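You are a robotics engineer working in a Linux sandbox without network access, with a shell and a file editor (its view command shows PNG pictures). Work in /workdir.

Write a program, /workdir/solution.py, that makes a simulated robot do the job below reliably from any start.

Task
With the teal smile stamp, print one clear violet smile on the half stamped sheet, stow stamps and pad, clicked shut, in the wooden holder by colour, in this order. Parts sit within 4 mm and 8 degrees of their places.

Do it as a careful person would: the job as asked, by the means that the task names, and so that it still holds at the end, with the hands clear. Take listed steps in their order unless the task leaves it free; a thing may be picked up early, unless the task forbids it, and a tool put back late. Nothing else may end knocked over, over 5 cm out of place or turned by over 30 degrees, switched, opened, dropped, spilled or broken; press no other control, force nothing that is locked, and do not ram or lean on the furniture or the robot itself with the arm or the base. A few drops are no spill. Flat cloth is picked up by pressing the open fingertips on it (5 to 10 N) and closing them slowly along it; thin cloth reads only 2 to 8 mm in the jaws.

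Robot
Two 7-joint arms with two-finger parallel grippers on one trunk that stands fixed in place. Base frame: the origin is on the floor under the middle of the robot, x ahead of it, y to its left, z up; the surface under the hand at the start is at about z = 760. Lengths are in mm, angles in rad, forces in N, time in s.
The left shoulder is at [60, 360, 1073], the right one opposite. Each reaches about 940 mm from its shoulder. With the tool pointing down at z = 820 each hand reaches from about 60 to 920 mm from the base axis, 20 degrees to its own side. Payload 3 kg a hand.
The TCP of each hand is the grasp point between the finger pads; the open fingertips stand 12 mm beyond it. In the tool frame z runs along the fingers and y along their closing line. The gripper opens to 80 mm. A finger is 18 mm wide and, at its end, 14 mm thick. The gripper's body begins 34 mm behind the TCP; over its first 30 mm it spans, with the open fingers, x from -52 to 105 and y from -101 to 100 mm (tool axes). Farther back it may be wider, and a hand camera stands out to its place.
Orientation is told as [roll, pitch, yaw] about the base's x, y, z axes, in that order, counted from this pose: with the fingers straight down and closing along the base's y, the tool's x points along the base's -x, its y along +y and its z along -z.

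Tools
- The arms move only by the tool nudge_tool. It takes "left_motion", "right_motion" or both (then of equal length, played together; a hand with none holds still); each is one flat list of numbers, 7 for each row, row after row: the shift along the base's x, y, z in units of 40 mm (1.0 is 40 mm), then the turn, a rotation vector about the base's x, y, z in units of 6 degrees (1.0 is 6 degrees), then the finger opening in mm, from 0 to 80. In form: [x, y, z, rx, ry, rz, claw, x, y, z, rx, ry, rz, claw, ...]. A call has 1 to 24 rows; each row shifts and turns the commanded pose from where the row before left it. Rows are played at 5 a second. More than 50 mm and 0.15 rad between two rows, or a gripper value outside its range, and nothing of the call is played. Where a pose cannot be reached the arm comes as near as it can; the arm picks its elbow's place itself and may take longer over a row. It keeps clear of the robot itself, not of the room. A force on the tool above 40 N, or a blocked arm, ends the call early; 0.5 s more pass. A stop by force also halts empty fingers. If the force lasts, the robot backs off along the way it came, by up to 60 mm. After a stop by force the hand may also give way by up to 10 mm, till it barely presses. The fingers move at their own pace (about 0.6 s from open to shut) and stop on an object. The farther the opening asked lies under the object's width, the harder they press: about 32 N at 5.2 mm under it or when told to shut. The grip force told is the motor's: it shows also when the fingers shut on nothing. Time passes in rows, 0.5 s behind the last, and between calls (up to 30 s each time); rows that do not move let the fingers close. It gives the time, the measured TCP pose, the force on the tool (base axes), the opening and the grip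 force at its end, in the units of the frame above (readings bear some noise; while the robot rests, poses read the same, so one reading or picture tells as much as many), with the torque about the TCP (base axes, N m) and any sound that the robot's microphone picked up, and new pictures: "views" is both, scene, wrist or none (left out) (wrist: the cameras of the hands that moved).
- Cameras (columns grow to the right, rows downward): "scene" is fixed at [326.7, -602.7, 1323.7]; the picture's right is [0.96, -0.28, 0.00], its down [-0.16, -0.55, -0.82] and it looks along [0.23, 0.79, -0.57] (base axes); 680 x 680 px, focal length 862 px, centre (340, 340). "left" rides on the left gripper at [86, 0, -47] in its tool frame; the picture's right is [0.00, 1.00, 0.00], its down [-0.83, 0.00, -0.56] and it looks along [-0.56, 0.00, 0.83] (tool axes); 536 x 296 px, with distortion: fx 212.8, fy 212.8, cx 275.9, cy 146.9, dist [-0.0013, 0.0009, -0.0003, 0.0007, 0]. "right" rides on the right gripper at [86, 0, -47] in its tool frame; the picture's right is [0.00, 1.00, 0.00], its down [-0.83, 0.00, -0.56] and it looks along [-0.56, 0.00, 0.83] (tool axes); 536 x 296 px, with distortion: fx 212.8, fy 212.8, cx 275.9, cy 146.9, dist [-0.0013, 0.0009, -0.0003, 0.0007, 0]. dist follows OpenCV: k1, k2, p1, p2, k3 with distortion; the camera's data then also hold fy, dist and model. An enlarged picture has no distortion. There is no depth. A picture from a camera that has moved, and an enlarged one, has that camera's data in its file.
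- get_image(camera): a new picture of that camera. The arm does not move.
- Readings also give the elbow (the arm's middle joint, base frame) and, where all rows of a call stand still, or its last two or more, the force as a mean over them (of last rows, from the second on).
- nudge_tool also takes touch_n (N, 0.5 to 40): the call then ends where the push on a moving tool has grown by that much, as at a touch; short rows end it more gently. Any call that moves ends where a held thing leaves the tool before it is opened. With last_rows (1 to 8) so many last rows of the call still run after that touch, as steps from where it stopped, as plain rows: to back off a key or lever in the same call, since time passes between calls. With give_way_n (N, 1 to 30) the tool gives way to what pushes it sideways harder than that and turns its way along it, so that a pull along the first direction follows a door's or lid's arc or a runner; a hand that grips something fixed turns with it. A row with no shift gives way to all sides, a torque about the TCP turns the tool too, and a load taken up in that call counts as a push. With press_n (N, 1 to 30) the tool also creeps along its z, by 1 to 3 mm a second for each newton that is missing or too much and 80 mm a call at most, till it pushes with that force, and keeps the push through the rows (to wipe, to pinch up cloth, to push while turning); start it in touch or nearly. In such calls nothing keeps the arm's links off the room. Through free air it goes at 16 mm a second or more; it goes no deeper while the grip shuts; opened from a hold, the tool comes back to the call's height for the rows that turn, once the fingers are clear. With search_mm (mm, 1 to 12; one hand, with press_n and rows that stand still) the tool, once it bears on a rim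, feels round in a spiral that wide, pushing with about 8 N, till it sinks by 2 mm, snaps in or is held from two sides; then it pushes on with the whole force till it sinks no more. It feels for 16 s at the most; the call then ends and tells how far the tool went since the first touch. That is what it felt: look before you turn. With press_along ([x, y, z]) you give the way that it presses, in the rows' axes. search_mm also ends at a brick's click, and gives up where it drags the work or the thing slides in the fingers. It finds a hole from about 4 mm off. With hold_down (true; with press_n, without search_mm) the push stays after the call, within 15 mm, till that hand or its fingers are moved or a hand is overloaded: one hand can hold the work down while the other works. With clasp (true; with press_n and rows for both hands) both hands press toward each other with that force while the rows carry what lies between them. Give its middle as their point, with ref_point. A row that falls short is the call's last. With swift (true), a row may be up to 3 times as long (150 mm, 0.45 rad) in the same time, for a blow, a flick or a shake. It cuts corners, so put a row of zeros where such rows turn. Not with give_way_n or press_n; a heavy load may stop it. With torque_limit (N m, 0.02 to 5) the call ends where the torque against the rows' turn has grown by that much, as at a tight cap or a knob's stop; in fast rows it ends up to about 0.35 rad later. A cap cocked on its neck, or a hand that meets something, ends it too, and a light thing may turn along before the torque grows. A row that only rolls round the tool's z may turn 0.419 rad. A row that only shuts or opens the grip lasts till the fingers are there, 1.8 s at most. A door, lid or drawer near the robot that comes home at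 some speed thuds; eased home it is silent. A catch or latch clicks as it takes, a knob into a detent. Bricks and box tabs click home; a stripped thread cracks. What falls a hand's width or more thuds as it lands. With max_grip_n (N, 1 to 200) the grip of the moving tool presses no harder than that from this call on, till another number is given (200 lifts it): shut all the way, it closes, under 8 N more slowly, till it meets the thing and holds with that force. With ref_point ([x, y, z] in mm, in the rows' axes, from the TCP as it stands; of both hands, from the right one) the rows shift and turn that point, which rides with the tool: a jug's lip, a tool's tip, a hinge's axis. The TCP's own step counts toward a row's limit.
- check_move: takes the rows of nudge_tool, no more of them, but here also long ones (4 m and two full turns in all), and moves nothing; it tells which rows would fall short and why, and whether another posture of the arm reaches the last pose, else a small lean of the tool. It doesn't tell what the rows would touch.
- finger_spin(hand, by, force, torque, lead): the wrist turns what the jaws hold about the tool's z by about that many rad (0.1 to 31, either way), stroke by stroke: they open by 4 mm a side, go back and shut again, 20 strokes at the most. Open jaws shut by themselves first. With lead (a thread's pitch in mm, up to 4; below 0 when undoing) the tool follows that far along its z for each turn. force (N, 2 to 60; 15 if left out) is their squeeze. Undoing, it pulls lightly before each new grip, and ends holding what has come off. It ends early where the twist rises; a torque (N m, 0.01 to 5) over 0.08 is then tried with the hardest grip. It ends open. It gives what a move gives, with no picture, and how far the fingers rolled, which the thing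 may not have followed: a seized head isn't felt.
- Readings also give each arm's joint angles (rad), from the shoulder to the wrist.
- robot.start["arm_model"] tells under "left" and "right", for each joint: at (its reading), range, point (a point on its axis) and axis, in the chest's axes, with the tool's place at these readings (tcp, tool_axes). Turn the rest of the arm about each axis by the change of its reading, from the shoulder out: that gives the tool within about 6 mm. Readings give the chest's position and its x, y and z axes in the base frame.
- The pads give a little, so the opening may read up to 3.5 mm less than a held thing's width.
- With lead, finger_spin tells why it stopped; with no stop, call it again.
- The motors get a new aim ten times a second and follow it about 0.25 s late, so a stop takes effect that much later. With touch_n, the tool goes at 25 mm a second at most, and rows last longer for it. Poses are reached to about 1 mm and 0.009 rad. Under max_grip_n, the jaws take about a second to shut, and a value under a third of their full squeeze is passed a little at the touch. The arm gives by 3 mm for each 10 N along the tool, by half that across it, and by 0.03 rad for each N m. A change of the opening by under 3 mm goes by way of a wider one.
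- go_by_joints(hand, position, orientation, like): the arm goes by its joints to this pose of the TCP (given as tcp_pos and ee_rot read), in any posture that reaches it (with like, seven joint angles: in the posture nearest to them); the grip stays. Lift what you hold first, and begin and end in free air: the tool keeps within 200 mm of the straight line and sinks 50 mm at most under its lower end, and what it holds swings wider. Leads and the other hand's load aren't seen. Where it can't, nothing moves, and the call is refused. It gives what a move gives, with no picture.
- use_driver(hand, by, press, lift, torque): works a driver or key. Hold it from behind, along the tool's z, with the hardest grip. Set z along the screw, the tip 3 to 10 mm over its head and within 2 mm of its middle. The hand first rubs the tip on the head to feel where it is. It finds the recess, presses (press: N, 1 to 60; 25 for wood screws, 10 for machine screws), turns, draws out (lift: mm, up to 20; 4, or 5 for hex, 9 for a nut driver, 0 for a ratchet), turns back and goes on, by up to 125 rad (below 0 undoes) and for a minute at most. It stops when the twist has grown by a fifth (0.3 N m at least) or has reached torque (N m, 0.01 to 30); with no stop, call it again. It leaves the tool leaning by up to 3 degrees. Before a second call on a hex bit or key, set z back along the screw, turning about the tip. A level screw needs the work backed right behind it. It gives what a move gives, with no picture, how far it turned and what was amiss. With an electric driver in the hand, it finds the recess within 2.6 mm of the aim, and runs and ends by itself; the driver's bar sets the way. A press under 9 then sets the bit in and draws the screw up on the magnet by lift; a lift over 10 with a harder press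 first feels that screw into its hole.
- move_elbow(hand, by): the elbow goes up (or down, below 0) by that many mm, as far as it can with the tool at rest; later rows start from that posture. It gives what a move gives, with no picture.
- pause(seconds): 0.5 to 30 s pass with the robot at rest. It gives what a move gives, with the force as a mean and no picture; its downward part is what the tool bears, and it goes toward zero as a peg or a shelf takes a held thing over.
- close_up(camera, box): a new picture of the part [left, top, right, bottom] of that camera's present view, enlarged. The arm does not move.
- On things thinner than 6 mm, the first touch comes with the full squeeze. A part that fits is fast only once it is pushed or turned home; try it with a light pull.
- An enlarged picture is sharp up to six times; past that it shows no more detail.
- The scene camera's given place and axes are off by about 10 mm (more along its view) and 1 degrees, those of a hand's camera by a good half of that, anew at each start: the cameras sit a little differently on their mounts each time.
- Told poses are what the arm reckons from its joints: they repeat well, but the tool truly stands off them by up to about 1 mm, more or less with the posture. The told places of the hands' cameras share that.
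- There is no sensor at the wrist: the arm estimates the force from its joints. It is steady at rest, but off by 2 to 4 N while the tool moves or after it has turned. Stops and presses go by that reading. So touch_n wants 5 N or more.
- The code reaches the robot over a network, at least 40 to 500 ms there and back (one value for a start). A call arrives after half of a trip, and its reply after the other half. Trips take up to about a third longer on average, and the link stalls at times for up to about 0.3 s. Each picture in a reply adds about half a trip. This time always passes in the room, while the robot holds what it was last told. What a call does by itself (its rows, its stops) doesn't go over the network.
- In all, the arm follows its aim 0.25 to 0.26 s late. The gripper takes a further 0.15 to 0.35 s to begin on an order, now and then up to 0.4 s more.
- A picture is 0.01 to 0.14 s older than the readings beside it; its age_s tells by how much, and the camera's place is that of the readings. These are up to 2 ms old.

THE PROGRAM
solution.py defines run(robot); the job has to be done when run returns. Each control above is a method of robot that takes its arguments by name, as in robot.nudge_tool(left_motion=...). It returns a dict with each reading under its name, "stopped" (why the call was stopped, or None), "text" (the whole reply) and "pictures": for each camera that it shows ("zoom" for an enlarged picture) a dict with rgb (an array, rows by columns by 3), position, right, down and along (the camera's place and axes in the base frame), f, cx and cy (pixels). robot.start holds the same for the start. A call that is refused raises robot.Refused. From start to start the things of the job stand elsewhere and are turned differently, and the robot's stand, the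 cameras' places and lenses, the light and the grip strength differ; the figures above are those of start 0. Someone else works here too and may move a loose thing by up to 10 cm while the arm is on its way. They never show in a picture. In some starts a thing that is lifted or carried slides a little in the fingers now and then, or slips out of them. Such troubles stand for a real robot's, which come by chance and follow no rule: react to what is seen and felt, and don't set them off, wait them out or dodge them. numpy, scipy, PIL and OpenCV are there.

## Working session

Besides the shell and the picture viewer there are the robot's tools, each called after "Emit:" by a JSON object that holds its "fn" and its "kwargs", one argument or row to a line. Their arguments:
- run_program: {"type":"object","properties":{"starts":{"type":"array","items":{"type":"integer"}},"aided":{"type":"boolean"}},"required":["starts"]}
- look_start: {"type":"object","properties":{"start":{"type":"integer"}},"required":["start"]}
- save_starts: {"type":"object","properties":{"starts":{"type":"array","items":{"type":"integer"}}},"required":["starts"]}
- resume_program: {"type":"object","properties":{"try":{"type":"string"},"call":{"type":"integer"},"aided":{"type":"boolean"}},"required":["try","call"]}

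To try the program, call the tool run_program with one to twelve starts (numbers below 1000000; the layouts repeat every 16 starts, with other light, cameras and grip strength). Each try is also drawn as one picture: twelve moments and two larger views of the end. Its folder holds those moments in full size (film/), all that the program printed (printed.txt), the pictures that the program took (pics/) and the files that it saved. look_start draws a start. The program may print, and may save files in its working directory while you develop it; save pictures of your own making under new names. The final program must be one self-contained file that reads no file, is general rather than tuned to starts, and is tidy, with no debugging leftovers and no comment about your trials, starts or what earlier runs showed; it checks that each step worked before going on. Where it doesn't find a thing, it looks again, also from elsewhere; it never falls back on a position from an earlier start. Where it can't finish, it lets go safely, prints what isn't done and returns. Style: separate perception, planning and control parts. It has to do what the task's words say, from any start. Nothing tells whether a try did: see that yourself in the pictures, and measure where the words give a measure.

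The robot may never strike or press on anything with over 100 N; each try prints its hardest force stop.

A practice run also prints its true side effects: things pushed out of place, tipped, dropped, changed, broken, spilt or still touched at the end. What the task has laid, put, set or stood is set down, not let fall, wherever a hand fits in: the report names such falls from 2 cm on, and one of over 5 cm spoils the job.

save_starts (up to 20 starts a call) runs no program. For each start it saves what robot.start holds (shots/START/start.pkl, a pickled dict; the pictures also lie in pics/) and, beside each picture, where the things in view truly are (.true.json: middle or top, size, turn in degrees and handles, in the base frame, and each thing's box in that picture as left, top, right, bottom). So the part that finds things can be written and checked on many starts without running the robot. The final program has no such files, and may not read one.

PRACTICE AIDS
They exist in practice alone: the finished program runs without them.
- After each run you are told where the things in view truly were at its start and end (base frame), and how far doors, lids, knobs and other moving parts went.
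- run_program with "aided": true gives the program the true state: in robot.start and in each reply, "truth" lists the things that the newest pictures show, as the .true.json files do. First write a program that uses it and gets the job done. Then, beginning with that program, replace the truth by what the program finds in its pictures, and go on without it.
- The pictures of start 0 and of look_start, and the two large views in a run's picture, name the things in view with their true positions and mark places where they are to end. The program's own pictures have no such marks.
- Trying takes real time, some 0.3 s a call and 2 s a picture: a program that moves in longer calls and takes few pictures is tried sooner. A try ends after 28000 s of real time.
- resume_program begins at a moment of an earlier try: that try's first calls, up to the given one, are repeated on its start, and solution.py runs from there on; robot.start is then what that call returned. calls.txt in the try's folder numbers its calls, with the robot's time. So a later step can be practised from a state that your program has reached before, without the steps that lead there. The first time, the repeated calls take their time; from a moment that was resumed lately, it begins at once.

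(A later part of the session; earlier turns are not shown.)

```bash
cd /workdir && cat src/50_skills.py
```

```text
# ======================================================================================
# Skills: finding, taking and bringing things
# ======================================================================================


class Item(Thing):
    """A thing that the hands take: its grips, the opening for them and the range that the shut jaws then read."""

    def __init__(self, name, looks, grips, opening, widths):
        super().__init__(name, looks)
        self.grips, self.opening, self.widths = grips, opening, widths
        self.inked_on = None

    def pick_site(self, pose=None, opening=None):
        pose = pose or self.pose
        goals = [pose] if self.looks.symmetry or pose.tilt > 0.8 else turned(pose, 0)
        return Site(Thing(self.name, self.looks, pose), goals, 0, self.opening if opening is None else opening, False)


class Worker:
    """Looks for things, takes them and brings them to their sites, with one arm at a time."""

    # Places to look at, from the table's corner; then the camera's distance, and the tool's yaw in degrees.
    STATIONS = [(250, -350, 420, 180), (350, -240, 300, 120), (150, -200, 300, 90), (200, -520, 330, 180),
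                (330, -330, 280, 30), (250, -150, 260, 150), (120, -350, 260, 0), (420, -300, 240, 180)]

    def __init__(self, robot, things):
        self.link = Link(robot)
        self.arms = {name: Arm(self.link, name) for name in ("left", "right")}
        self.room = Room(things)
        self.planner = Planner({name: arm.chain for name, arm in self.arms.items()},
                               {name: arm.mount for name, arm in self.arms.items()}, self.room)
        self.arm = self.arms["left"]
        self.last_goal = self.arm.joints

    # ---- moving about

    def hand(self):
        return self.planner.hand(self.arm.name, self.arm.width, self.arm.load)

    def rise(self):
        """Lift the hand and its load to carrying height."""
        points = self.arm.pose(np.vstack(self.hand()[1:]))
        missing = TABLE_TOP + CARRY_HEIGHT - points[:, 2].min()
        while missing < 80 and self.room.table_gap(points + max(missing, 0) * UP).min() < 9:
            missing = max(missing, 0) + 6
        if missing > 5:
            self.arm.lift(missing + 4)

    def travel(self, joints, pose=None):
        self.rise()
        self.last_goal = joints
        route = self.planner.route(self.hand(), self.arm.joints, joints)
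        if route is None:
            raise Trouble(f"there is no clear way for the {self.arm.name} arm")
        for stop in route[:-1]:
            self.arm.swing(stop)
        self.arm.swing(joints, pose)

    def rest(self):
        if self.arm.held:
            self.set_aside()
        self.travel(self.planner.rests[self.arm.name])

    def use(self, name):
        if name != self.arm.name:
            self.rest()
            self.arm = self.arms[name]

    def view_from_above(self, spot, distance, first_yaw=np.pi):
        """Bring the camera over a spot. Tells whether the arm could do that."""
        yaws = first_yaw + np.radians([0, -20, 20, -45, 45, -70, 70, -100, 100, -140, 140, 180])
        if not self.arm.held and self.arm.opening < 70:
            self.rise()
            self.arm.open(80)
        for lean in np.radians([-28, -10, -45, 5]):
            found = self.planner.viewpoint(self.hand(), spot, yaws, lean, distance)
            if found:
                with suppress(Trouble):
                    self.travel(found[1], found[0])
                    return True
        return False

    # ---- looking

    def prepare(self):
        """Calibrate the hands' cameras and find the table's corner at the wall."""
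        for arm in self.arms.values():
            if abs(arm.width - 80) > 1:
                arm.open(80)
            for _ in range(3):
                if arm.calibrate():
                    break
                arm.move(arm.aim.shifted([-40, 0, 0]))
            self.planner.mounts[arm.name] = arm.mount
        for look in range(3):
            if look:
                self.arm.move(self.arm.aim.shifted([-40, 0, 0]))
                self.arm.move(Pose(self.arm.aim.p + [-55, 0, 0], self.arm.aim.R @ turn([0, np.radians(15), 0])))
            self.room.corner = find_corner(self.arm.picture())
            if self.room.corner is not None:
                return
        scene = self.link.call("get_image", camera="scene")["pictures"]["scene"]
        self.room.corner = find_corner(View(scene, camera_pose(scene)))
        if self.room.corner is None:
            raise Trouble("the table's corner at the wall is not to be seen")

    def in_the_way(self, eye, thing, pose):
        """The hulls of the other things that may cover some of this thing at this pose."""
        heights, distance = pose(thing.shape.hull)[:, 2], np.linalg.norm(pose.p - eye)
        for other in self.room.others(thing):
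            hull = other.pose(other.shape.hull)
            if hull[:, 2].max() > heights.max() + (-3 if np.linalg.norm(other.pose.p - eye) < distance else 3):
                yield hull

    def examine(self, thing, guess):
        """Take a close-up of a place. Gives the thing's best pose there, how well it fits, and the close-up."""
        view = self.arm.close_up(guess(thing.shape.hull), 9 if guess.tilt < 0.8 else 20)
        view = view.without(self.in_the_way(view.pose.p, thing, guess))
        return *recognise(view, thing.looks, guess, thing.lost_at is not None), view

    def confirm(self, thing):
        """Look closely at a thing where it is taken to be. Tells whether it is there, and takes note of its pose."""
        pose, score, _ = self.examine(thing, thing.pose)
        there = score > (PLAUSIBLE if np.linalg.norm(pose.p - thing.pose.p) < 3 else LIKELY)
        if there:
            thing.put(pose)
        return there

    def guesses(self, view, thing, finder):
        """The few most promising poses of a thing in a wide picture."""
        found = []
        for rest in thing.rests():
            poses = (pose for pose in finder(view, thing.looks, self.room.corner, rest)
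                     if colour_match(view, thing.looks, pose) > 0.5 and self.room.can_rest(thing, pose))
            found += itertools.islice(poses, 4)
        return sorted(found, key=lambda pose: -promise(view, thing.looks, pose))[:3 + len(thing.rests()) // 2]

    def search(self, view, thing, thorough=True):
        """Look for a thing everywhere in a wide picture. Tells whether it was found."""
        ways = [(view, poses_by_colour)]
        if thorough and not thing.looks.symmetry:
            hulls = [other.pose(other.shape.hull) for other in self.room.others(thing) if other.shape.height > 1]
            ways.append((view.without(hulls), poses_by_outline))
        best, highest = None, LIKELY
        for guess in (guess for part, finder in ways for guess in self.guesses(part, thing, finder)):
            pose, score, _ = self.examine(thing, guess)
            if score > highest and self.room.can_rest(thing, pose):
                best, highest = pose, score
            if highest >= SURE + 0.1 * (thing.lost_at is not None):
                break
        if best is not None:
            thing.put(best)
        return best is not None

    def missing(self):
        return [thing for thing in self.room.things if thing.pose is None and thing is not self.arm.held]

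    def _stations(self):
        """Take the camera to one place after another: first where things were lost, at last with the other arm."""
        near = [(thing.lost_at, distance, self.arm.aim.yaw + yaw) for distance, yaw in ((210, np.pi), (300, np.pi / 2))
                for thing in self.missing() if thing.lost_at is not None]
        far = [(self.room.corner([x, y, 0]), distance, np.radians(yaw)) for x, y, distance, yaw in self.STATIONS]
        yield from (station for station in near if self.view_from_above(*station))
        if self.arm.held:
            self.set_aside()
        yield from (station for station in far if self.view_from_above(*station))
        self.use("left" if self.arm.name == "right" else "right")
        yield from (station for station in near + far if self.view_from_above(*station))

    def survey(self):
        """Look over the table until all things are found."""
        if not self.missing():
            return
        for count, (_, distance, _) in enumerate(self._stations()):
            view = self.arm.picture()
            if distance > 400:
                self.room.corner = find_corner(view) or self.room.corner
            for thorough in (False, True):
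                for thing in self.missing():
                    if thorough or count == 0:
                        self.search(view, thing, thorough)
            if not self.missing():
                return
        raise Trouble("not found: " + ", ".join(thing.name for thing in self.missing()))

    def still_there(self, target):
        """Look at the target and at what stands around it. Tells whether all is where the plan took it to be."""
        same, view = True, self.arm.picture()
        if target is not None:
            before = target.pose
            if not self.confirm(target):
                target.lose(before.p)
                self.search(view, target)
            same = target.pose is not None and target.shape.displacement(before, target.pose) < 6
        for thing in self.room.others(target):
            in_view = view.shows(thing.pose(thing.looks.marks[0][1])).mean() > 0.7
            if in_view and colour_match(view, thing.looks, thing.pose) < 0.2:
                before = thing.pose
                self.search(view, thing, thorough=False)
                same &= np.linalg.norm(thing.pose.p - before.p) < 6
        return same

    def check_grip(self):
        """See how the held thing sits in the fingers. Tells whether it is still about as it was."""
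        arm, shape, before = self.arm, self.arm.held.shape, self.arm.grip
        hull = arm.pose(arm.load)
        view = arm.close_up(np.vstack([hull, hull - 12 * UP]), 10, hide_load=False)
        view.pose = arm.mount
        seen = fit_in_hand(view, shape, before, -arm.pose.R[2], arm.grip_changed)
        arm.grip = seen or before
        if arm.sound_grip is not None:
            twist, shift = turn_between(arm.sound_grip.R, arm.grip.R), arm.grip.p - arm.sound_grip.p
            if (seen is None and arm.grip_changed) or np.linalg.norm(twist) > 0.12 or np.linalg.norm(shift) > 9:
                arm.sound_grip = None
        arm.held_width = arm.width
        return arm.sound_grip is not None and shape.displacement(before, arm.grip) < 3

    # ---- handling

    def tool_for(self, site, grip):
        """The tool pose for that goal of the site which lies nearest to how the tool is turned now."""
        tools = [goal @ grip.inverse() for goal in site.goals]
        return min(tools, key=lambda tool: np.linalg.norm(turn_between(self.arm.aim.R, tool.R)))

    def come_over(self, tool, visit, height):
        """From the place of the look, go over the tool pose and sink to this height above it."""
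        self.arm.move(tool.at_height(visit.hover.p[2]), rest=0)
        self.arm.move(tool.raised(height), 15)

    def approach(self, item, grips, opening, coming=()):
        """Hold a free hand close over an item that has just been looked at. Gives the grip and the tool's pose for it."""
        for attempt in range(6):
            if attempt > 1:
                self.planner.shun(self.last_goal)
            self.survey()
            site, lying = item.pick_site(opening=opening), item.pose.tilt > 0.8
            choice = self.planner.choose_grip(item, lying_grips(item.shape) if lying else grips,
                                              [site] + [later() for later in coming if not lying], self.arm.name)
            if choice is None:
                raise Trouble(f"no hand can get at the {item.name}")
            name, grip, _ = choice
            self.use(name)
            self.rise()
            self.arm.open(opening)
            visit = self.planner.visit(name, item, grip, site)
            self.travel(visit.joints, visit.look)
            if self.still_there(item):
                tool = self.tool_for(item.pick_site(), grip)
                self.come_over(tool, visit, 30)
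                view, marks = self.arm.picture(), item.pose(item.looks.marks[0][1])
                if view.shows(marks).mean() < 0.3 or colour_match(view, item.looks, item.pose) > 0.5:
                    return grip, tool
        raise Trouble(f"the {item.name} does not stay in its place")

    def pick(self, item, coming):
        """Take an item with a grip that suits the sites to come."""
        grip, tool = self.approach(item, item.grips, item.opening, coming)
        arm, lying = self.arm, item.pose.tilt > 0.8
        arm.home_in(tool, (8, 4, 0))
        grip = arm.pose.inverse() @ tool @ Pose([0, tool.inverse()(arm.pose.p)[1], 0]) @ grip
        item.lose(item.pose.p)
        with suppress(Trouble):
            arm.grasp()
        if not item.widths[0] < arm.width < item.widths[1]:
            arm.open(item.opening)
            raise Trouble(f"the fingers did not close on the {item.name}")
        arm.held, arm.held_width, arm.grip, arm.sound_grip = item, arm.width, grip, None if lying else grip
        self.rise()

    def release(self, opening):
        """Let go of the held item where it stands, and rise."""
        arm, item = self.arm, self.arm.held
        pose = arm.pose @ arm.grip
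        lowest = pose(item.shape.hull)[:, 2].min() - TABLE_TOP
        level = min((0, FELT_TOP, BOARD_TOP), key=lambda height: abs(lowest - height))
        item.put(Pose.flat(*pose.p[:2], TABLE_TOP + level, pose.yaw))
        arm.open(opening)
        self.rise()

    def _aside_visit(self, onward):
        """Where to set the held item down: if that can be, where a new grip reaches the onward site."""
        arm, item, first = self.arm, self.arm.held, None
        spots = list(self.room.free_spots(item, np.array([arm.pose.p] + ([onward.goals[0].p] if onward else [])))[:60:3])
        if item.inked_on is not None and item.inked_on.pose is not None:
            spots.insert(0, item.inked_on.pose(FELT_MIDDLE))
        for spot in spots:
            site = aside_site(item, spot, item.opening, not item.looks.symmetry and arm.sound_grip is None)
            visit = self.planner.visit(arm.name, item, arm.grip, site)
            if visit is not None:
                first = first or (site, visit)
                there = item.pick_site(Pose.flat(*spot, site.goals[visit.goal].yaw))
                choice = onward and self.planner.choose_grip(item, item.grips, [there, onward], arm.name)
                if onward is None or (choice and choice[2] == 2):
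                    return site, visit
        if first is None:
            raise Trouble(f"there is no place to set the {item.name} down")
        return first

    def set_aside(self, onward=None):
        """Stand the held item on a free place."""
        self.rise()
        for _ in range(4):
            self.check_grip()
            site, visit = self._aside_visit(onward)
            planned = self.arm.grip
            self.travel(visit.joints, visit.look)
            self.check_grip()
            if self.still_there(None) and self.arm.held.shape.displacement(planned, self.arm.grip) < 4:
                break
        tool = Pose(site.goals[visit.goal].p - visit.hover.R @ self.arm.grip.p, visit.hover.R)
        self.come_over(tool, visit, 20)
        self.arm.touch_down(tool, 3)
        self.release(self.arm.held.opening)

    def bring(self, item, site, later=()):
        """Hold the item close over a site that has just been looked at. Gives the tool's pose for setting it there."""
        for attempt in range(8):
            if attempt > 2:
                self.planner.shun(self.last_goal)
            self.survey()
            if self.arm.held is not item:
                self.pick(item, [site, *later])
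            arm = self.arm
            visit = arm.sound_grip and self.planner.visit(arm.name, item, arm.grip, site())
            if visit is None:
                self.set_aside(arm.sound_grip and site())
                continue
            self.travel(visit.joints, visit.look)
            if self.check_grip() and self.still_there(site().target):
                self.come_over(self.tool_for(site(), arm.grip), visit, 24)
                if self.check_grip():
                    return self.tool_for(site(), arm.grip), visit
        raise Trouble(f"the {item.name} or its place keeps shifting")

    def recover(self, regrip):
        """Get clear after a trouble, so that the next attempt can go another way."""
        self.planner.shun(self.last_goal)
        with suppress(Trouble):
            self.rise()
            if regrip and self.arm.held:
                self.set_aside()

    def withdraw(self):
        """Set down what is held, if need be right under the hand, and take the arm away."""
        for attempt in range(4):
            try:
                if attempt > 1 and self.arm.held:
                    height = self.arm.pose(self.arm.load)[:, 2].min() - TABLE_TOP
                    self.arm.move(self.arm.aim.raised(-height - 3), 4, touch_n=6)
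                    self.release(self.arm.held.opening)
                return self.rest()
            except Trouble as trouble:
                print(f"taking the hands away: {trouble}")
```

```bash
cd /workdir && cat src/60_job.py; cat ex/dbg.py; cat mk.sh
```

```text
# ======================================================================================
# The job
# ======================================================================================


class Kit:
    """Two parts that click together, and the place in the holder where the whole belongs."""

    def __init__(self, name, top, bottom, whole, seat, holder, home, force, opening):
        self.name, self.top, self.bottom, self.whole = name, top, bottom, whole
        self.seat, self.holder, self.home, self.force, self.opening = seat, holder, home, force, opening

    def seat_site(self):
        symmetry = self.top.looks.symmetry
        goals = turned(self.bottom.pose @ self.seat, symmetry)
        return Site(self.bottom, goals, np.array([0, 4]) if symmetry else 0, self.opening - 9, True)

    def home_site(self, part=Pose()):
        goals = [goal @ part for goal in turned(self.holder.pose @ self.home, self.whole.looks.symmetry)]
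        return Site(self.holder, goals, 0, self.opening, True)

    @property
    def sites_of_top(self):
        return [self.seat_site, partial(self.home_site, self.seat)]


def stamp_kit(colour, holder):
    stamp, shut = (Item(f"{colour} stamp", stamp_looks(colour, shape), stamp_grips(), 36, (11, 24))
                   for shape in (STAMP, SHUT_STAMP))
    cover = Thing(f"{colour} cover", cover_looks(colour))
    return Kit(f"{colour} stamp", stamp, cover, shut, Pose(COVER_FLOOR * UP), holder, RINGS[colour], 11, 30)


def pad_kit(holder):
    lid = Item("lid", LID_LOOKS, lid_grips(), 72, (55, 62))
    shut = Item("pad", SHUT_PAD_LOOKS, lid_grips(LID_SEAT), 72, (55, 62))
    return Kit("pad", lid, Thing("pad", PAD_LOOKS), shut, LID_SEAT, holder, FRAME, 15, 68)


class Job:
    """The steps of the job in their order. A step that finds an earlier one undone strikes it from the done ones."""

    ATTEMPTS = 7
    FIND, INK, PRESS, CHECK = "find a blank place", "ink the teal stamp", "print the smile", "check the print"
    CLEAR_PRINT = (0.12, 0.62)

    def __init__(self, robot):
        self.holder, self.sheet = Thing("holder", HOLDER_LOOKS), Thing("sheet", SHEET_LOOKS)
        self.kits = [stamp_kit(colour, self.holder) for colour in COLOURS] + [pad_kit(self.holder)]
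        self.stamp, self.pad = self.kits[0].top, self.kits[-1].bottom
        self.things = [self.holder, self.pad, *(kit.top for kit in self.kits[::-1]),
                       *(kit.bottom for kit in self.kits[:-1]), self.sheet]
        self.worker = Worker(robot, self.things)
        self.spots, self.mark, self.smears, self.misses = NOTHING, None, 0, 0
        self.steps = {self.FIND: self.find_blank_place, self.INK: self.ink, self.PRESS: self.press,
                      self.CHECK: self.check_print}
        for kit in self.kits:
            self.steps[f"shut the {kit.name}"] = partial(self.shut, kit)
            self.steps[f"stow the {kit.name}"] = partial(self.stow, kit)
        self.steps["check the holder"] = self.check_holder
        self.done = set()

    # ---- the print

    def ink_site(self):
        return Site(self.pad, turned(Pose(self.pad.pose(FELT_MIDDLE)), 0), 0, 20, True)

    def print_site(self):
        free = self.worker.room.table_gap(self.spots[:, None] + circle(16, 5), self.stamp).min(1) > 4
        return Site(None, turned(Pose(self.spots[free.argmax()]), 0), 0, self.stamp.opening, True)

    def find_blank_place(self):
        worker = self.worker
        if worker.room.corner is None:
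            worker.prepare()
        worker.use("right")
        worker.survey()
        for yaw in (None, np.pi, np.pi / 2, 0):
            if yaw is None or worker.view_from_above(self.sheet.pose.p, 330, yaw):
                pose, score, view = worker.examine(self.sheet, self.sheet.pose)
                if score > LIKELY and view.shows(pose(SHEET_LOOKS.marks[0][1])).mean() > 0.8:
                    self.spots = pose(blank_spots(view, pose))
                    if len(self.spots):
                        return
        self.sheet.lose(self.sheet.pose.p)
        raise Trouble("the sheet shows no blank place")

    def ink(self):
        tool, _ = self.worker.bring(self.stamp, self.ink_site, [self.print_site])
        arm = self.worker.arm
        self.stamp.inked_on = self.pad
        arm.home_in(tool.raised(4), (7, 3, 0))
        above = arm.touch_down(tool, 5)
        if abs(above) > 3.5:
            raise Trouble("the stamp did not meet the pad at its height")
        above = arm.press(11, rows=8).p[2] - tool.p[2] - 0.6
        arm.grip = arm.grip.shifted(-above * arm.pose.R[2])
        self.worker.rise()

    def press(self):
        """Stand the stamp on the sheet and push on its top: standing free, it sits flat and does not drag the paper."""
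        worker, stamp = self.worker, self.stamp
        tool, _ = worker.bring(stamp, self.print_site)
        worker.arm.home_in(tool.raised(2), (10, 6, 3, 0))
        worker.release(stamp.opening)
        _, tool = worker.approach(stamp, pushing_grips(), 0)
        arm, hull = worker.arm, stamp.pose(stamp.shape.hull)
        if stamp.pose.tilt > 0.1:
            raise Trouble("the stamp did not stay upright")
        if not is_blank(arm.close_up(stamp.pose.p[None], 24).without([hull]), stamp.pose.p):
            self.done.discard(self.FIND)
            raise Trouble("the stamp does not stand on blank paper")
        arm.home_in(tool.raised(2.5), (12, 8, 5, 2.5, 0))
        self.mark = Thing("print", cover_looks("violet"), stamp.pose)
        self.done.add(self.PRESS)
        arm.dab(tool.p[2], 9 + 3 * self.misses)

    def look_at_print(self):
        """With the stamp lifted off it: the share of the print's place that is inked."""
        worker, spot = self.worker, self.mark.pose.p
        for _ in range(3):
            share = inked_share(worker.arm.close_up(spot[None], 34), spot)
            if share is not None:
                return share
            visit = worker.planner.visit(worker.arm.name, self.stamp, worker.arm.grip,
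                                         Site(self.mark, turned(self.mark.pose, 0), 0, 20, True))
            if visit is not None:
                worker.travel(visit.joints, visit.look)
                worker.planner.shun(visit.joints)
        raise Trouble("the print is not to be seen")

    def check_print(self):
        worker = self.worker
        if worker.arm.held is not self.stamp:
            worker.pick(self.stamp, self.kits[0].sites_of_top)
        share = self.look_at_print()
        if share < self.CLEAR_PRINT[0]:
            worker.arm.wiggle()
            share = self.look_at_print()
        if share < self.CLEAR_PRINT[0]:
            self.misses += 1
            self.done -= {self.INK, self.PRESS}
            raise Trouble("the stamp left no print")
        if share > self.CLEAR_PRINT[1]:
            self.smears += 1
            if self.smears == 1:
                self.done -= {self.FIND, self.INK, self.PRESS}
                raise Trouble("the print is smeared")
            print("not done: a clear print; the second one is smeared too")

    # ---- shutting and stowing

    def shut(self, kit):
        """Press the top part home on the bottom one, and make sure that this comes up with it."""
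        worker = self.worker
        tool, visit = worker.bring(kit.top, kit.seat_site, kit.sites_of_top[1:])
        arm, link = worker.arm, worker.link
        arm.home_in(tool.raised(8))
        link.sounds.clear()
        arm.touch_down(tool, 1.0)
        above = arm.press(8).p[2] - tool.p[2]
        if above < 1.8:
            above = arm.press(kit.force).p[2] - tool.p[2]
        if not link.heard("snap", "click"):
            raise Trouble(f"the {kit.name} did not click shut; it stopped {above:.1f} mm over its seat")
        whole = kit.bottom.pose if kit.whole.looks.symmetry else tool @ arm.grip @ kit.seat.inverse()
        self.join(kit, tool.inverse() @ whole)
        arm.lift(visit.hover.p[2] - tool.p[2])
        arm.move(visit.look)
        if worker.confirm(kit.bottom):
            self.part(kit)
            raise Trouble(f"the {kit.bottom.name} stayed on the table")

    def join(self, kit, grip):
        """Take note that the held top part and the bottom one are now one thing."""
        arm = self.worker.arm
        self.things[:] = [thing for thing in self.things if thing not in (kit.top, kit.bottom)] + [kit.whole]
        arm.held, arm.grip, arm.sound_grip = kit.whole, grip, grip
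        self.done.add(f"shut the {kit.name}")

    def part(self, kit):
        """Take note that the two parts have come apart."""
        arm = self.worker.arm
        self.things[:] = [thing for thing in self.things if thing is not kit.whole] + [kit.top, kit.bottom]
        for thing in (kit.top, kit.bottom):
            thing.lose(arm.pose.p)
        if arm.held is kit.whole:
            arm.held, arm.grip, arm.sound_grip = kit.top, arm.grip @ kit.seat, arm.grip @ kit.seat
        self.done.discard(f"shut the {kit.name}")

    def check_shut(self, kit):
        if self.worker.link.heard("pop"):
            self.part(kit)
            raise Trouble(f"the {kit.name} popped open")

    def stow(self, kit):
        worker, item = self.worker, kit.whole
        self.check_shut(kit)
        tool, visit = worker.bring(item, kit.home_site)
        self.check_shut(kit)
        arm = worker.arm
        arm.home_in(tool.raised(11))
        if arm.touch_down(tool, 3) > 2.5 and arm.press(6).p[2] - tool.p[2] > 2.5:
            raise Trouble(f"the {kit.name} did not go down into its place")
        worker.release(kit.opening)
        arm.move(visit.look.at_height(max(visit.look.p[2], arm.aim.p[2])))
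        self.check_shut(kit)
        self.check_home(kit)

    def check_home(self, kit):
        """Make sure by sight that a kit sits in its place in the holder."""
        worker, item = self.worker, kit.whole
        self.holder.riders.pop(item, None)
        expected, home = item.pose, self.holder.pose(kit.home.p)
        if not worker.confirm(item):
            view = worker.arm.picture()
            item.lose(expected.p)
            if not worker.search(view, item, thorough=False) and colour_match(view, item.looks, expected) > 0.5:
                item.put(expected)
        if item.pose is None or np.linalg.norm(item.pose.p - home) > 4.5:
            self.done.discard(f"stow the {kit.name}")
            raise Trouble(f"the {kit.name} is not in its place")
        self.holder.riders[item] = self.holder.pose.inverse() @ Pose(home, item.pose.R)

    def check_holder(self):
        self.worker.view_from_above(self.holder.pose.p, 250, self.worker.arm.aim.yaw + np.pi)
        self.worker.confirm(self.holder)
        for kit in self.kits:
            self.check_home(kit)

    # ---- the whole

    def open_steps(self):
        return [name for name in self.steps if name not in self.done]

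    def work(self):
        """Do the first open step again and again, until none is left or one has failed too often."""
        failures = Counter()
        while self.open_steps() and max(failures.values(), default=0) < self.ATTEMPTS:
            name = self.open_steps()[0]
            try:
                self.steps[name]()
                self.done.add(name)
                print("done:", name)
            except Trouble as trouble:
                print(f"{name}: {trouble}")
                failures[name] += 1
                self.worker.recover(regrip=failures[name] % 2 == 0)


def run(robot):
    job = Job(robot)
    try:
        job.work()
    finally:
        if job.worker.room.corner is not None:
            job.worker.withdraw()
        if job.open_steps():
            print("not done:", ", ".join(job.open_steps()))


# ---- development hooks
import pickle,builtins,time,traceback,sys
_SHORT={'teal smile stamp':'teal stamp','pink wink stamp':'pink stamp','cream heart stamp':'cream stamp','cover of the teal stamp':'teal cover','cover of the pink stamp':'pink cover','cover of the cream stamp':'cream cover','violet ink pad':'pad','lid of the violet ink pad':'lid','wooden stamp holder':'holder','half stamped sheet':'sheet'}
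_T={}; _F=[]; _O=[]; _S={'t':0}
def print(*a): _O.append(f"{_S['t']:.0f} "+' '.join(str(x) for x in a).replace('-0.0,','0,').replace('.0,',',').replace('.0]',']').replace(', ',','))
def _sh(p): return np.round(p.p,1).tolist(),np.round(Rotation.from_matrix(p.R).as_euler('xyz',degrees=True),1).tolist()
def _hook(owner,name,after):
    old=getattr(owner,name) if owner else globals()[name]
    def new(*a,**k):
        r=old(*a,**k); after(r,*a,**k); return r
    setattr(owner,name,new) if owner else globals().__setitem__(name,new)
def _call(r,s,control,**k):
    _S['t']=r.get('t',_S['t'])
    for t in r.get('truth') or []: _T[_SHORT.get(t['name'],t['name'])]=t
    if r.get('heard'): print('   heard',r['heard'])
    if r.get('stopped') and 'as was asked' not in r['stopped']: print('!! STOP',control,r['stopped'][:200])
_hook(Link,'call',_call)
def _tr(n): t=_T.get(n); return (t['centre'],t.get('yaw'),t.get('tilt')) if t else ''
def _keep(tag,v,name=None,pose=None,shape=None):
    _F.append(dict(tag=f"{_S['t']:.0f} {tag}",rgb=v.rgb,f=v.f,c=v.centre,cam=(v.pose.p,v.pose.R),free=np.packbits(v.free),name=name,pose=pose and (pose.p,pose.R),shape=next((k for k,x in globals().items() if x is shape and k.isupper()),None),truth=dict(_T)))
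def _ex(r,s,thing,guess,*a,**k):
    p,sc,v=r; _keep(('' if sc>.5 else 'NO ')+thing.name,v,thing.name,p,thing.shape); _F[-1].update(guess=(guess.p,guess.R))
    print('   #%d'%(len(_F)-1),'see' if sc>.5 else 'NOT',thing.name,*_sh(p),'d %.1f sc %.2f col %.2f'%(np.linalg.norm(p.p-guess.p),sc,colour_match(v,thing.looks,p)),_tr(thing.name))
_hook(Worker,'examine',_ex)
_hook(None,'is_blank',lambda r,v,spot: (_keep('blank',v),print('   blank',r)))
_hook(Worker,'_aside_visit',lambda r,s,o: print('aside',s.arm.held.name,*_sh(r[0].goals[r[1].goal])))
_hook(Worker,'release',lambda r,s,o: print('   released'))
_hook(Arm,'picture',lambda r,s: _keep('wide',r))
_hook(None,'inked_share',lambda r,v,spot: (_keep('smile',v),print('inked',r and round(float(r),2))))
_hook(None,'find_mount',lambda r,*a: print('   mount',*_sh(r[0]),'%.2f'%r[1]))
_hook(None,'find_corner',lambda r,*a: print('   corner',r and _sh(r)))
_hook(Planner,'choose_grip',lambda r,s,t,*a,**k: print('   grip',t.name,r and (r[0],int(round(np.degrees(np.arcsin(-r[1].inverse().R[2,0])))),np.round(r[1].inverse().p).tolist(),r[2])))
_hook(Arm,'touch_down',lambda r,s,goal,*a,**k: print('   touch',np.round(s.pose.p-goal.p,1).tolist(),'w',s.width,_tr(s.held.name) if s.held else ''))
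_hook(Arm,'press',lambda r,s,f,*a,**k: print('   press',f,np.round(r.p,1).tolist(),_tr(s.held.name) if s.held else ''))
def _ih(r,v,shape,g,down,doubt):
    n=r or g; _keep('held',v,'held',n,shape); _F[-1].update(before=(g.p,g.R),down=down)
    if r is not g or doubt: print('SLID #%d'%(len(_F)-1),doubt,r and (np.round(n.p-g.p,1).tolist(),np.round(np.degrees(turn_between(g.R,n.R))).tolist()))
_hook(None,'fit_in_hand',_ih)
_run=run
def run(robot):
    t0=time.process_time()
    try: _run(robot)
    except Exception: print('!! CRASH',traceback.format_exc())
    print('cpu %.0f'%(time.process_time()-t0))
    open('out.txt','w').write('\n'.join(_O)+'\n'); pickle.dump(_F,open('fits.pkl','wb'))
    builtins.print(' | '.join(l[:150] for l in _O if not l.split(' ',1)[1].startswith(('  ','done')))[-900:])
#!/bin/bash
cat src/*.py $1 > solution.py && python3 -c "import solution"
```

```bash
cd /workdir && cat src/00_head.py src/10_solids.py src/15_parts.py
```

```text
"""Print a violet smile with the teal stamp, shut stamps and pad, and stow them in the holder.

The hands' cameras find each thing by its colours and fit its shape to the picture's edges. A planner picks arm, grip
and path. Each place is looked at again before a hand comes down on it, and each step is checked and, if need be, redone.

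The parts of this file: geometry, perception, planning, control, skills and the job itself.
Lengths are in mm and angles in rad, unless a name or a comment says degrees.
"""
import copy
import itertools
from collections import Counter, namedtuple
from contextlib import suppress
from functools import partial

import cv2
import numpy as np
from scipy.spatial.transform import Rotation

# ======================================================================================
# Geometry
# ======================================================================================

UP = np.array([0.0, 0.0, 1.0])
FINGERS_DOWN = np.diag([-1.0, 1.0, -1.0])


def unit(v):
    return v / np.maximum(np.linalg.norm(v, axis=-1, keepdims=True), 1e-9)


def turn(rotvec):
    return Rotation.from_rotvec(rotvec).as_matrix()


def turn_between(first, second):
    """The rotation vector, in base axes, that takes the first orientation to the second."""
    return Rotation.from_matrix(second @ np.swapaxes(first, -1, -2)).as_rotvec()


def wrap(angle, period=2 * np.pi):
    return (angle + period / 2) % period - period / 2


def tool_axes(yaw, lean):
    """Axes of a tool that faces along yaw; with lean > 0 its fingers point away from its camera."""
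    return turn([0, 0, yaw]) @ turn([0, -lean, 0]) @ FINGERS_DOWN


class Pose:
    """A rigid placement: origin p and axes R."""

    def __init__(self, p=(0, 0, 0), R=None):
        self.p = np.array(p, float)
        self.R = np.eye(3) if R is None else np.array(R, float)

    @staticmethod
    def flat(x, y, z, yaw=0.0):
        return Pose([x, y, z], turn([0, 0, yaw]))

    def __matmul__(self, other):
        return Pose(self.p + self.R @ other.p, self.R @ other.R)

    def __call__(self, points):
        return np.asarray(points, float) @ self.R.T + self.p

    def inverse(self):
        return Pose(-self.R.T @ self.p, self.R.T)

    def shifted(self, shift):
        return Pose(self.p + shift, self.R)

    def raised(self, height):
        return self.shifted(height * UP)

    def at_height(self, z):
        return self.raised(z - self.p[2])

    def turned_about(self, point, rotvec):
        return Pose(point, turn(rotvec)) @ self.shifted(-np.asarray(point))

    @property
    def yaw(self):
        return np.arctan2(self.R[1, 0], self.R[0, 0])

    @property
    def tilt(self):
        return np.arccos(np.clip(self.R[2, 2], -1, 1))


def grid(xs, ys, zs):
    return np.stack(np.meshgrid(xs, ys, zs, indexing="ij"), -1).reshape(-1, 3).astype(float)



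def circle(radius, z, count=8):
    angles = np.arange(count) * 2 * np.pi / count
    return np.stack([radius * np.cos(angles), radius * np.sin(angles), np.full(count, z)], 1)


def both_ways(half):
    return -half, half

# ======================================================================================
# Perception: shapes
# ======================================================================================


def segment(start, end, spacing):
    """Points along a straight edge, and the edge's direction at each."""
    start, end = np.array(start, float), np.array(end, float)
    count = max(1, int(np.linalg.norm(end - start) / spacing))
    points = start + np.outer((np.arange(count) + 0.5) / count, end - start)
    return points, np.tile(unit(end - start), (count, 1))


def stacked(pairs):
    return tuple(np.vstack(part) for part in zip(*pairs))


def corner_distance(beyond):
    """Distance from a box, given how far a point lies beyond its faces; below 0 inside."""
    return np.linalg.norm(np.maximum(beyond, 0), axis=-1) + np.minimum(beyond.max(-1), 0)


class Block:
    """A box with rounded edges."""

    def __init__(self, x, y, z, rounding=0.0):
        self.low, self.high = np.sort(np.array([x, y, z], float), axis=1).T
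        self.rounding = rounding
        self.hull = grid(*zip(self.low, self.high))
        centre, half = (self.low + self.high) / 2, (self.high - self.low) / 2 - rounding
        edges = []
        for axis, first, second in itertools.product(range(3), (-1, 1), (-1, 1)):
            along, a, b = np.roll(np.eye(3), -axis, 0) * [[1], [first], [second]]
            points, ways = segment(centre + (a + b - along) * half, centre + (a + b + along) * half, 2.5)
            edges.append((points, ways, np.tile(a, (len(points), 1)), np.tile(b, (len(points), 1))))
        self.points, self.ways, self.face_a, self.face_b = stacked(edges)

    def edges(self, eye):
        sight = eye - self.points
        keep = ((sight * self.face_a).sum(1) > 0) != ((sight * self.face_b).sum(1) > 0)
        out = unit(np.cross(sight, self.ways))
        out *= np.sign((out * (self.face_a + self.face_b)).sum(1, keepdims=True))
        return (self.points + self.rounding * out)[keep], self.ways[keep]

    def contains(self, points):
        inset = 0.05 + 0.5 * self.rounding
        return ((points > self.low + inset) & (points < self.high - inset)).all(-1)

    def gap(self, points):
        return corner_distance(np.maximum(self.low - points, points - self.high))


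class Round:
    """A body of revolution. Its profile of (radius, z) runs up the outside, then down the inside."""

    def __init__(self, outside, inside, centre=(0, 0), rims=()):
        self.outside, self.inside = np.array(outside, float), np.array(inside, float)
        self.centre = np.array([*centre, 0.0])
        corners = np.vstack([[0, self.outside[0, 1]], self.outside, self.inside])
        self.corners, self.rims = corners[1:-1], np.array(rims, float).reshape(-1, 2)
        self.starts, self.runs = corners[:-1], np.diff(corners, axis=0)
        self.normals = unit(self.runs[:, ::-1] * [1, -1])
        self.angles = np.linspace(0, 2 * np.pi, 48, endpoint=False)
        self.hull = np.vstack([self._circle(r, z, self.angles[::4])[0] for r, z in self.outside])

    def _circle(self, radius, z, angles):
        out = np.stack([np.cos(angles), np.sin(angles), 0 * angles], 1)
        return self.centre + radius * out + z * UP, np.cross(UP, out)

    def edges(self, eye):
        eye = eye - self.centre
        far, bearing = max(np.hypot(*eye[:2]), 1e-3), np.arctan2(eye[1], eye[0])
        level = self.normals[:, 1] * eye[2] - (self.normals * self.starts).sum(1)
        swing = self.normals[:, 0] * far
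        faces = level[:, None] + swing[:, None] * np.cos(self.angles - bearing) > 0
        found = [self._circle(r, z, self.angles) for r, z in self.rims]
        for (r, z), below, above in zip(self.corners, faces[:-1], faces[1:]):
            if not (np.abs(self.rims - [r, z]).sum(1) < 0.5).any():
                found.append(self._circle(r, z, self.angles[below != above]))
        for start, run, a, b in zip(self.starts, self.runs, level, swing):
            if abs(a) < abs(b):
                limb = bearing + np.arccos(-a / b) * np.array([-1, 1])
                ends = zip(self._circle(*start, limb)[0], self._circle(*(start + run), limb)[0])
                found += [segment(low, high, 1.2) for low, high in ends]
        return stacked(found)

    def contains(self, points):
        radius, z = np.linalg.norm((points - self.centre)[..., :2], axis=-1), points[..., 2]
        outer = np.interp(z, self.outside[:, 1], self.outside[:, 0], left=0, right=0)
        inner = np.interp(z, self.inside[::-1, 1], self.inside[::-1, 0], left=-1)
        return (radius < outer - 0.15) & (radius > inner + 0.15)

    def gap(self, points):
        radius, z = np.linalg.norm((points - self.centre)[..., :2], axis=-1), points[..., 2]
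        radii, heights = self.outside.T
        beyond = [radius - np.interp(z, heights, radii), np.maximum(heights[0] - z, z - heights[-1])]
        return corner_distance(np.stack(beyond, -1))


class Lines:
    """Straight edges that show from every place they are looked at."""

    def __init__(self, lines, spacing):
        self.points, self.ways = stacked(segment(*line, spacing) for line in lines)

    def edges(self, eye):
        return self.points, self.ways


class Shape:
    """A thing as a set of solids, perhaps with a label on top; its origin lies in the middle of its underside."""

    RAY_STEPS = np.array([0.5, 1, 1.6, 2.3, 3, 4, 5, 6.5, 8, 10, 12, 15, 19, 24, 30])

    def __init__(self, *solids, outline_only=False, label=None):
        self.solids, self.label = solids, label
        self.hull = np.vstack([solid.hull for solid in solids])
        self.height = self.hull[:, 2].max()
        self.middle = self.height / 2 * UP
        self.radius = np.linalg.norm(self.hull, axis=1).max()
        self.foot_radius = np.linalg.norm(self.hull[:, :2], axis=1).max()
        self.steps = np.r_[self.RAY_STEPS, -self.RAY_STEPS] if outline_only else self.RAY_STEPS

    def edges(self, eye):
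        """Points and directions of the edges that can be seen from eye."""
        points, ways = stacked(solid.edges(eye) for solid in self.solids)
        seen = ~self.contains(points + self.steps[:, None, None] * unit(eye - points)).any(0)
        return stacked([(points[seen], ways[seen])] + ([self.label.edges(eye)] if self.label else []))

    def contains(self, points):
        return np.any([solid.contains(points) for solid in self.solids], axis=0)

    def gap(self, points):
        return np.min([solid.gap(points) for solid in self.solids], axis=0)

    def tipped(self, angle):
        """The pose in which the thing touches the level 0, tipped by this angle about its y."""
        R = turn([0, angle, 0])
        return Pose(-(self.hull @ R[2]).min() * UP, R)

    def displacement(self, first, second):
        """How far any of its points moves between two poses."""
        return np.linalg.norm(first(self.hull) - second(self.hull), axis=1).max()


def rectangle(x, y, middle, spacing=20):
    corners = np.array([(x, y, 0), (-x, y, 0), (-x, -y, 0), (x, -y, 0), (x, y, 0)]) + middle
    return Lines(zip(corners, corners[1:]), spacing)


def stamp_body(lift=0.0):
    radii = [9.5, 9.5, 10.3, 12.7, 12.82, 12.85, 12.47, 11.91, 11.24, 10.32, 9.47, 8.63, 7.77, 6.7]
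    heights = np.array([0, 2, 2.1, 5, 6.5, 8, 9.5, 11, 13, 16, 20, 25, 32, 39.8]) + lift
    top = heights[-1]
    return Round(list(zip(radii, heights)), [(5.45, top), (5.45, top - 1.8), (0, top - 1.8)],
                 rims=[(6.7, top), (5.45, top)])


def cover_body():
    return Round([(12.75, 0), (12.75, 5.6)], [(11.3, 5.6), (11.3, 1.7), (0, 1.7)], rims=[(12.75, 5.6), (11.3, 5.6)])


def lid_blocks(y=0.0, z=0.0):
    tabs = [Block((47 * end, 49.5 * end), (y - 28.2, y + 23.6), (z, z + 9.7)) for end in (-1, 1)]
    return [Block(both_ways(47.15), (y - 29.65, y + 29.65), (z + 4, z + 11.25)), *tabs]


def lid_label(y=0.0, z=0.0):
    return rectangle(47.15, 29.65, [0, y, z + 11.25], 2.5)


def pad_blocks():
    y = LID_SEAT.p[1]
    return [Block(both_ways(47.45), both_ways(31.85), (0, 6.15), 1),
            Block(both_ways(44.9), (y - 27.4, y + 27.4), (3, 9.45), 1),
            Block(both_ways(43.2), (y - 25.3, y + 25.3), (5, FELT_TOP))]


def holder_solids():
    solids = [Block(both_ways(75), both_ways(70), (0, BOARD_TOP))]
    for ring in RINGS.values():
        solids.append(Round([(19.2, BOARD_TOP), (19.2, 27.6)], [(14.05, 27.6), (14.05, BOARD_TOP)],
                            ring.p[:2], rims=[(14.05, 27.6)]))
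    x = FRAME.p[0]
    for side in (-1, 1):
        solids.append(Block((x + 33.6 * side, x + 38.6 * side), both_ways(55.7), (BOARD_TOP, 25.3)))
        solids += [Block((x + 38.4 * side, x + 16.2 * side), (50.7 * end, 55.7 * end), (BOARD_TOP, 25.3))
                   for end in (-1, 1)]
    return solids


def finger_lines(opening):
    """The edges of the open fingers that a hand's camera sees, in the tool frame."""
    one = np.array([((8.74, 1, -4.88), (8.74, 7, -4.88)), ((-8.76, 1, -4.8), (-8.76, 7, -4.8)),
                    ((3, -0.1, -4.66), (7.5, -0.1, -4.66)), ((-3, -0.03, -4.56), (-7.5, -0.03, -4.56)),
                    ((8.4, 9.41, -4), (8.4, 9.41, 8)), ((8.4, 14.29, -4), (8.4, 14.24, 8)),
                    ((8.9, 16, -6.1), (8.9, 21.76, -15.1)), ((9, 8.22, -6), (9, 13.9, -15)),
                    ((-9.6, 8.67, -6.1), (-9.7, 11.5, -11.17)), ((7.4, 1, 11.45), (7.4, 8, 11.45))])
    one = one + [0, opening / 2, 0]
    return Lines(np.vstack([one + [0.16, 0.1, 0.1], one * [1, -1, 1] + [-0.22, 0.1, 0.1]]), 0.7)


TABLE_TOP, TABLE_DEPTH = 760.0, 540.0
COLOURS = ("teal", "pink", "cream")
BOARD_TOP, FELT_TOP, COVER_FLOOR = 19.8, 11.4, 2.0
RINGS = {colour: Pose([46.3, y, BOARD_TOP]) for colour, y in zip(COLOURS, (-45.75, 0, 45.75))}
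FRAME = Pose.flat(-33.9, 0, BOARD_TOP, np.pi / 2)
LID_SEAT = Pose([0, 2.3, 4.0])
FELT_MIDDLE = np.array([0, LID_SEAT.p[1], FELT_TOP])
LYING = np.radians(101)

STAMP, COVER = Shape(stamp_body()), Shape(cover_body())
SHUT_STAMP = Shape(cover_body(), stamp_body(COVER_FLOOR))
LID, PAD = Shape(*lid_blocks(), outline_only=True, label=lid_label()), Shape(*pad_blocks(), outline_only=True)
SHUT_PAD = Shape(pad_blocks()[0], *lid_blocks(*LID_SEAT.p[1:]), outline_only=True, label=lid_label(*LID_SEAT.p[1:]))
HOLDER = Shape(*holder_solids())
SHEET = Shape(Block(both_ways(148.5), both_ways(105), (-0.1, 0.1)))
TABLE_CORNER = Lines([((0, 0, 0), (0, -450, 0)), ((0, 0, 0), (350, 0, 0))], 4)
```

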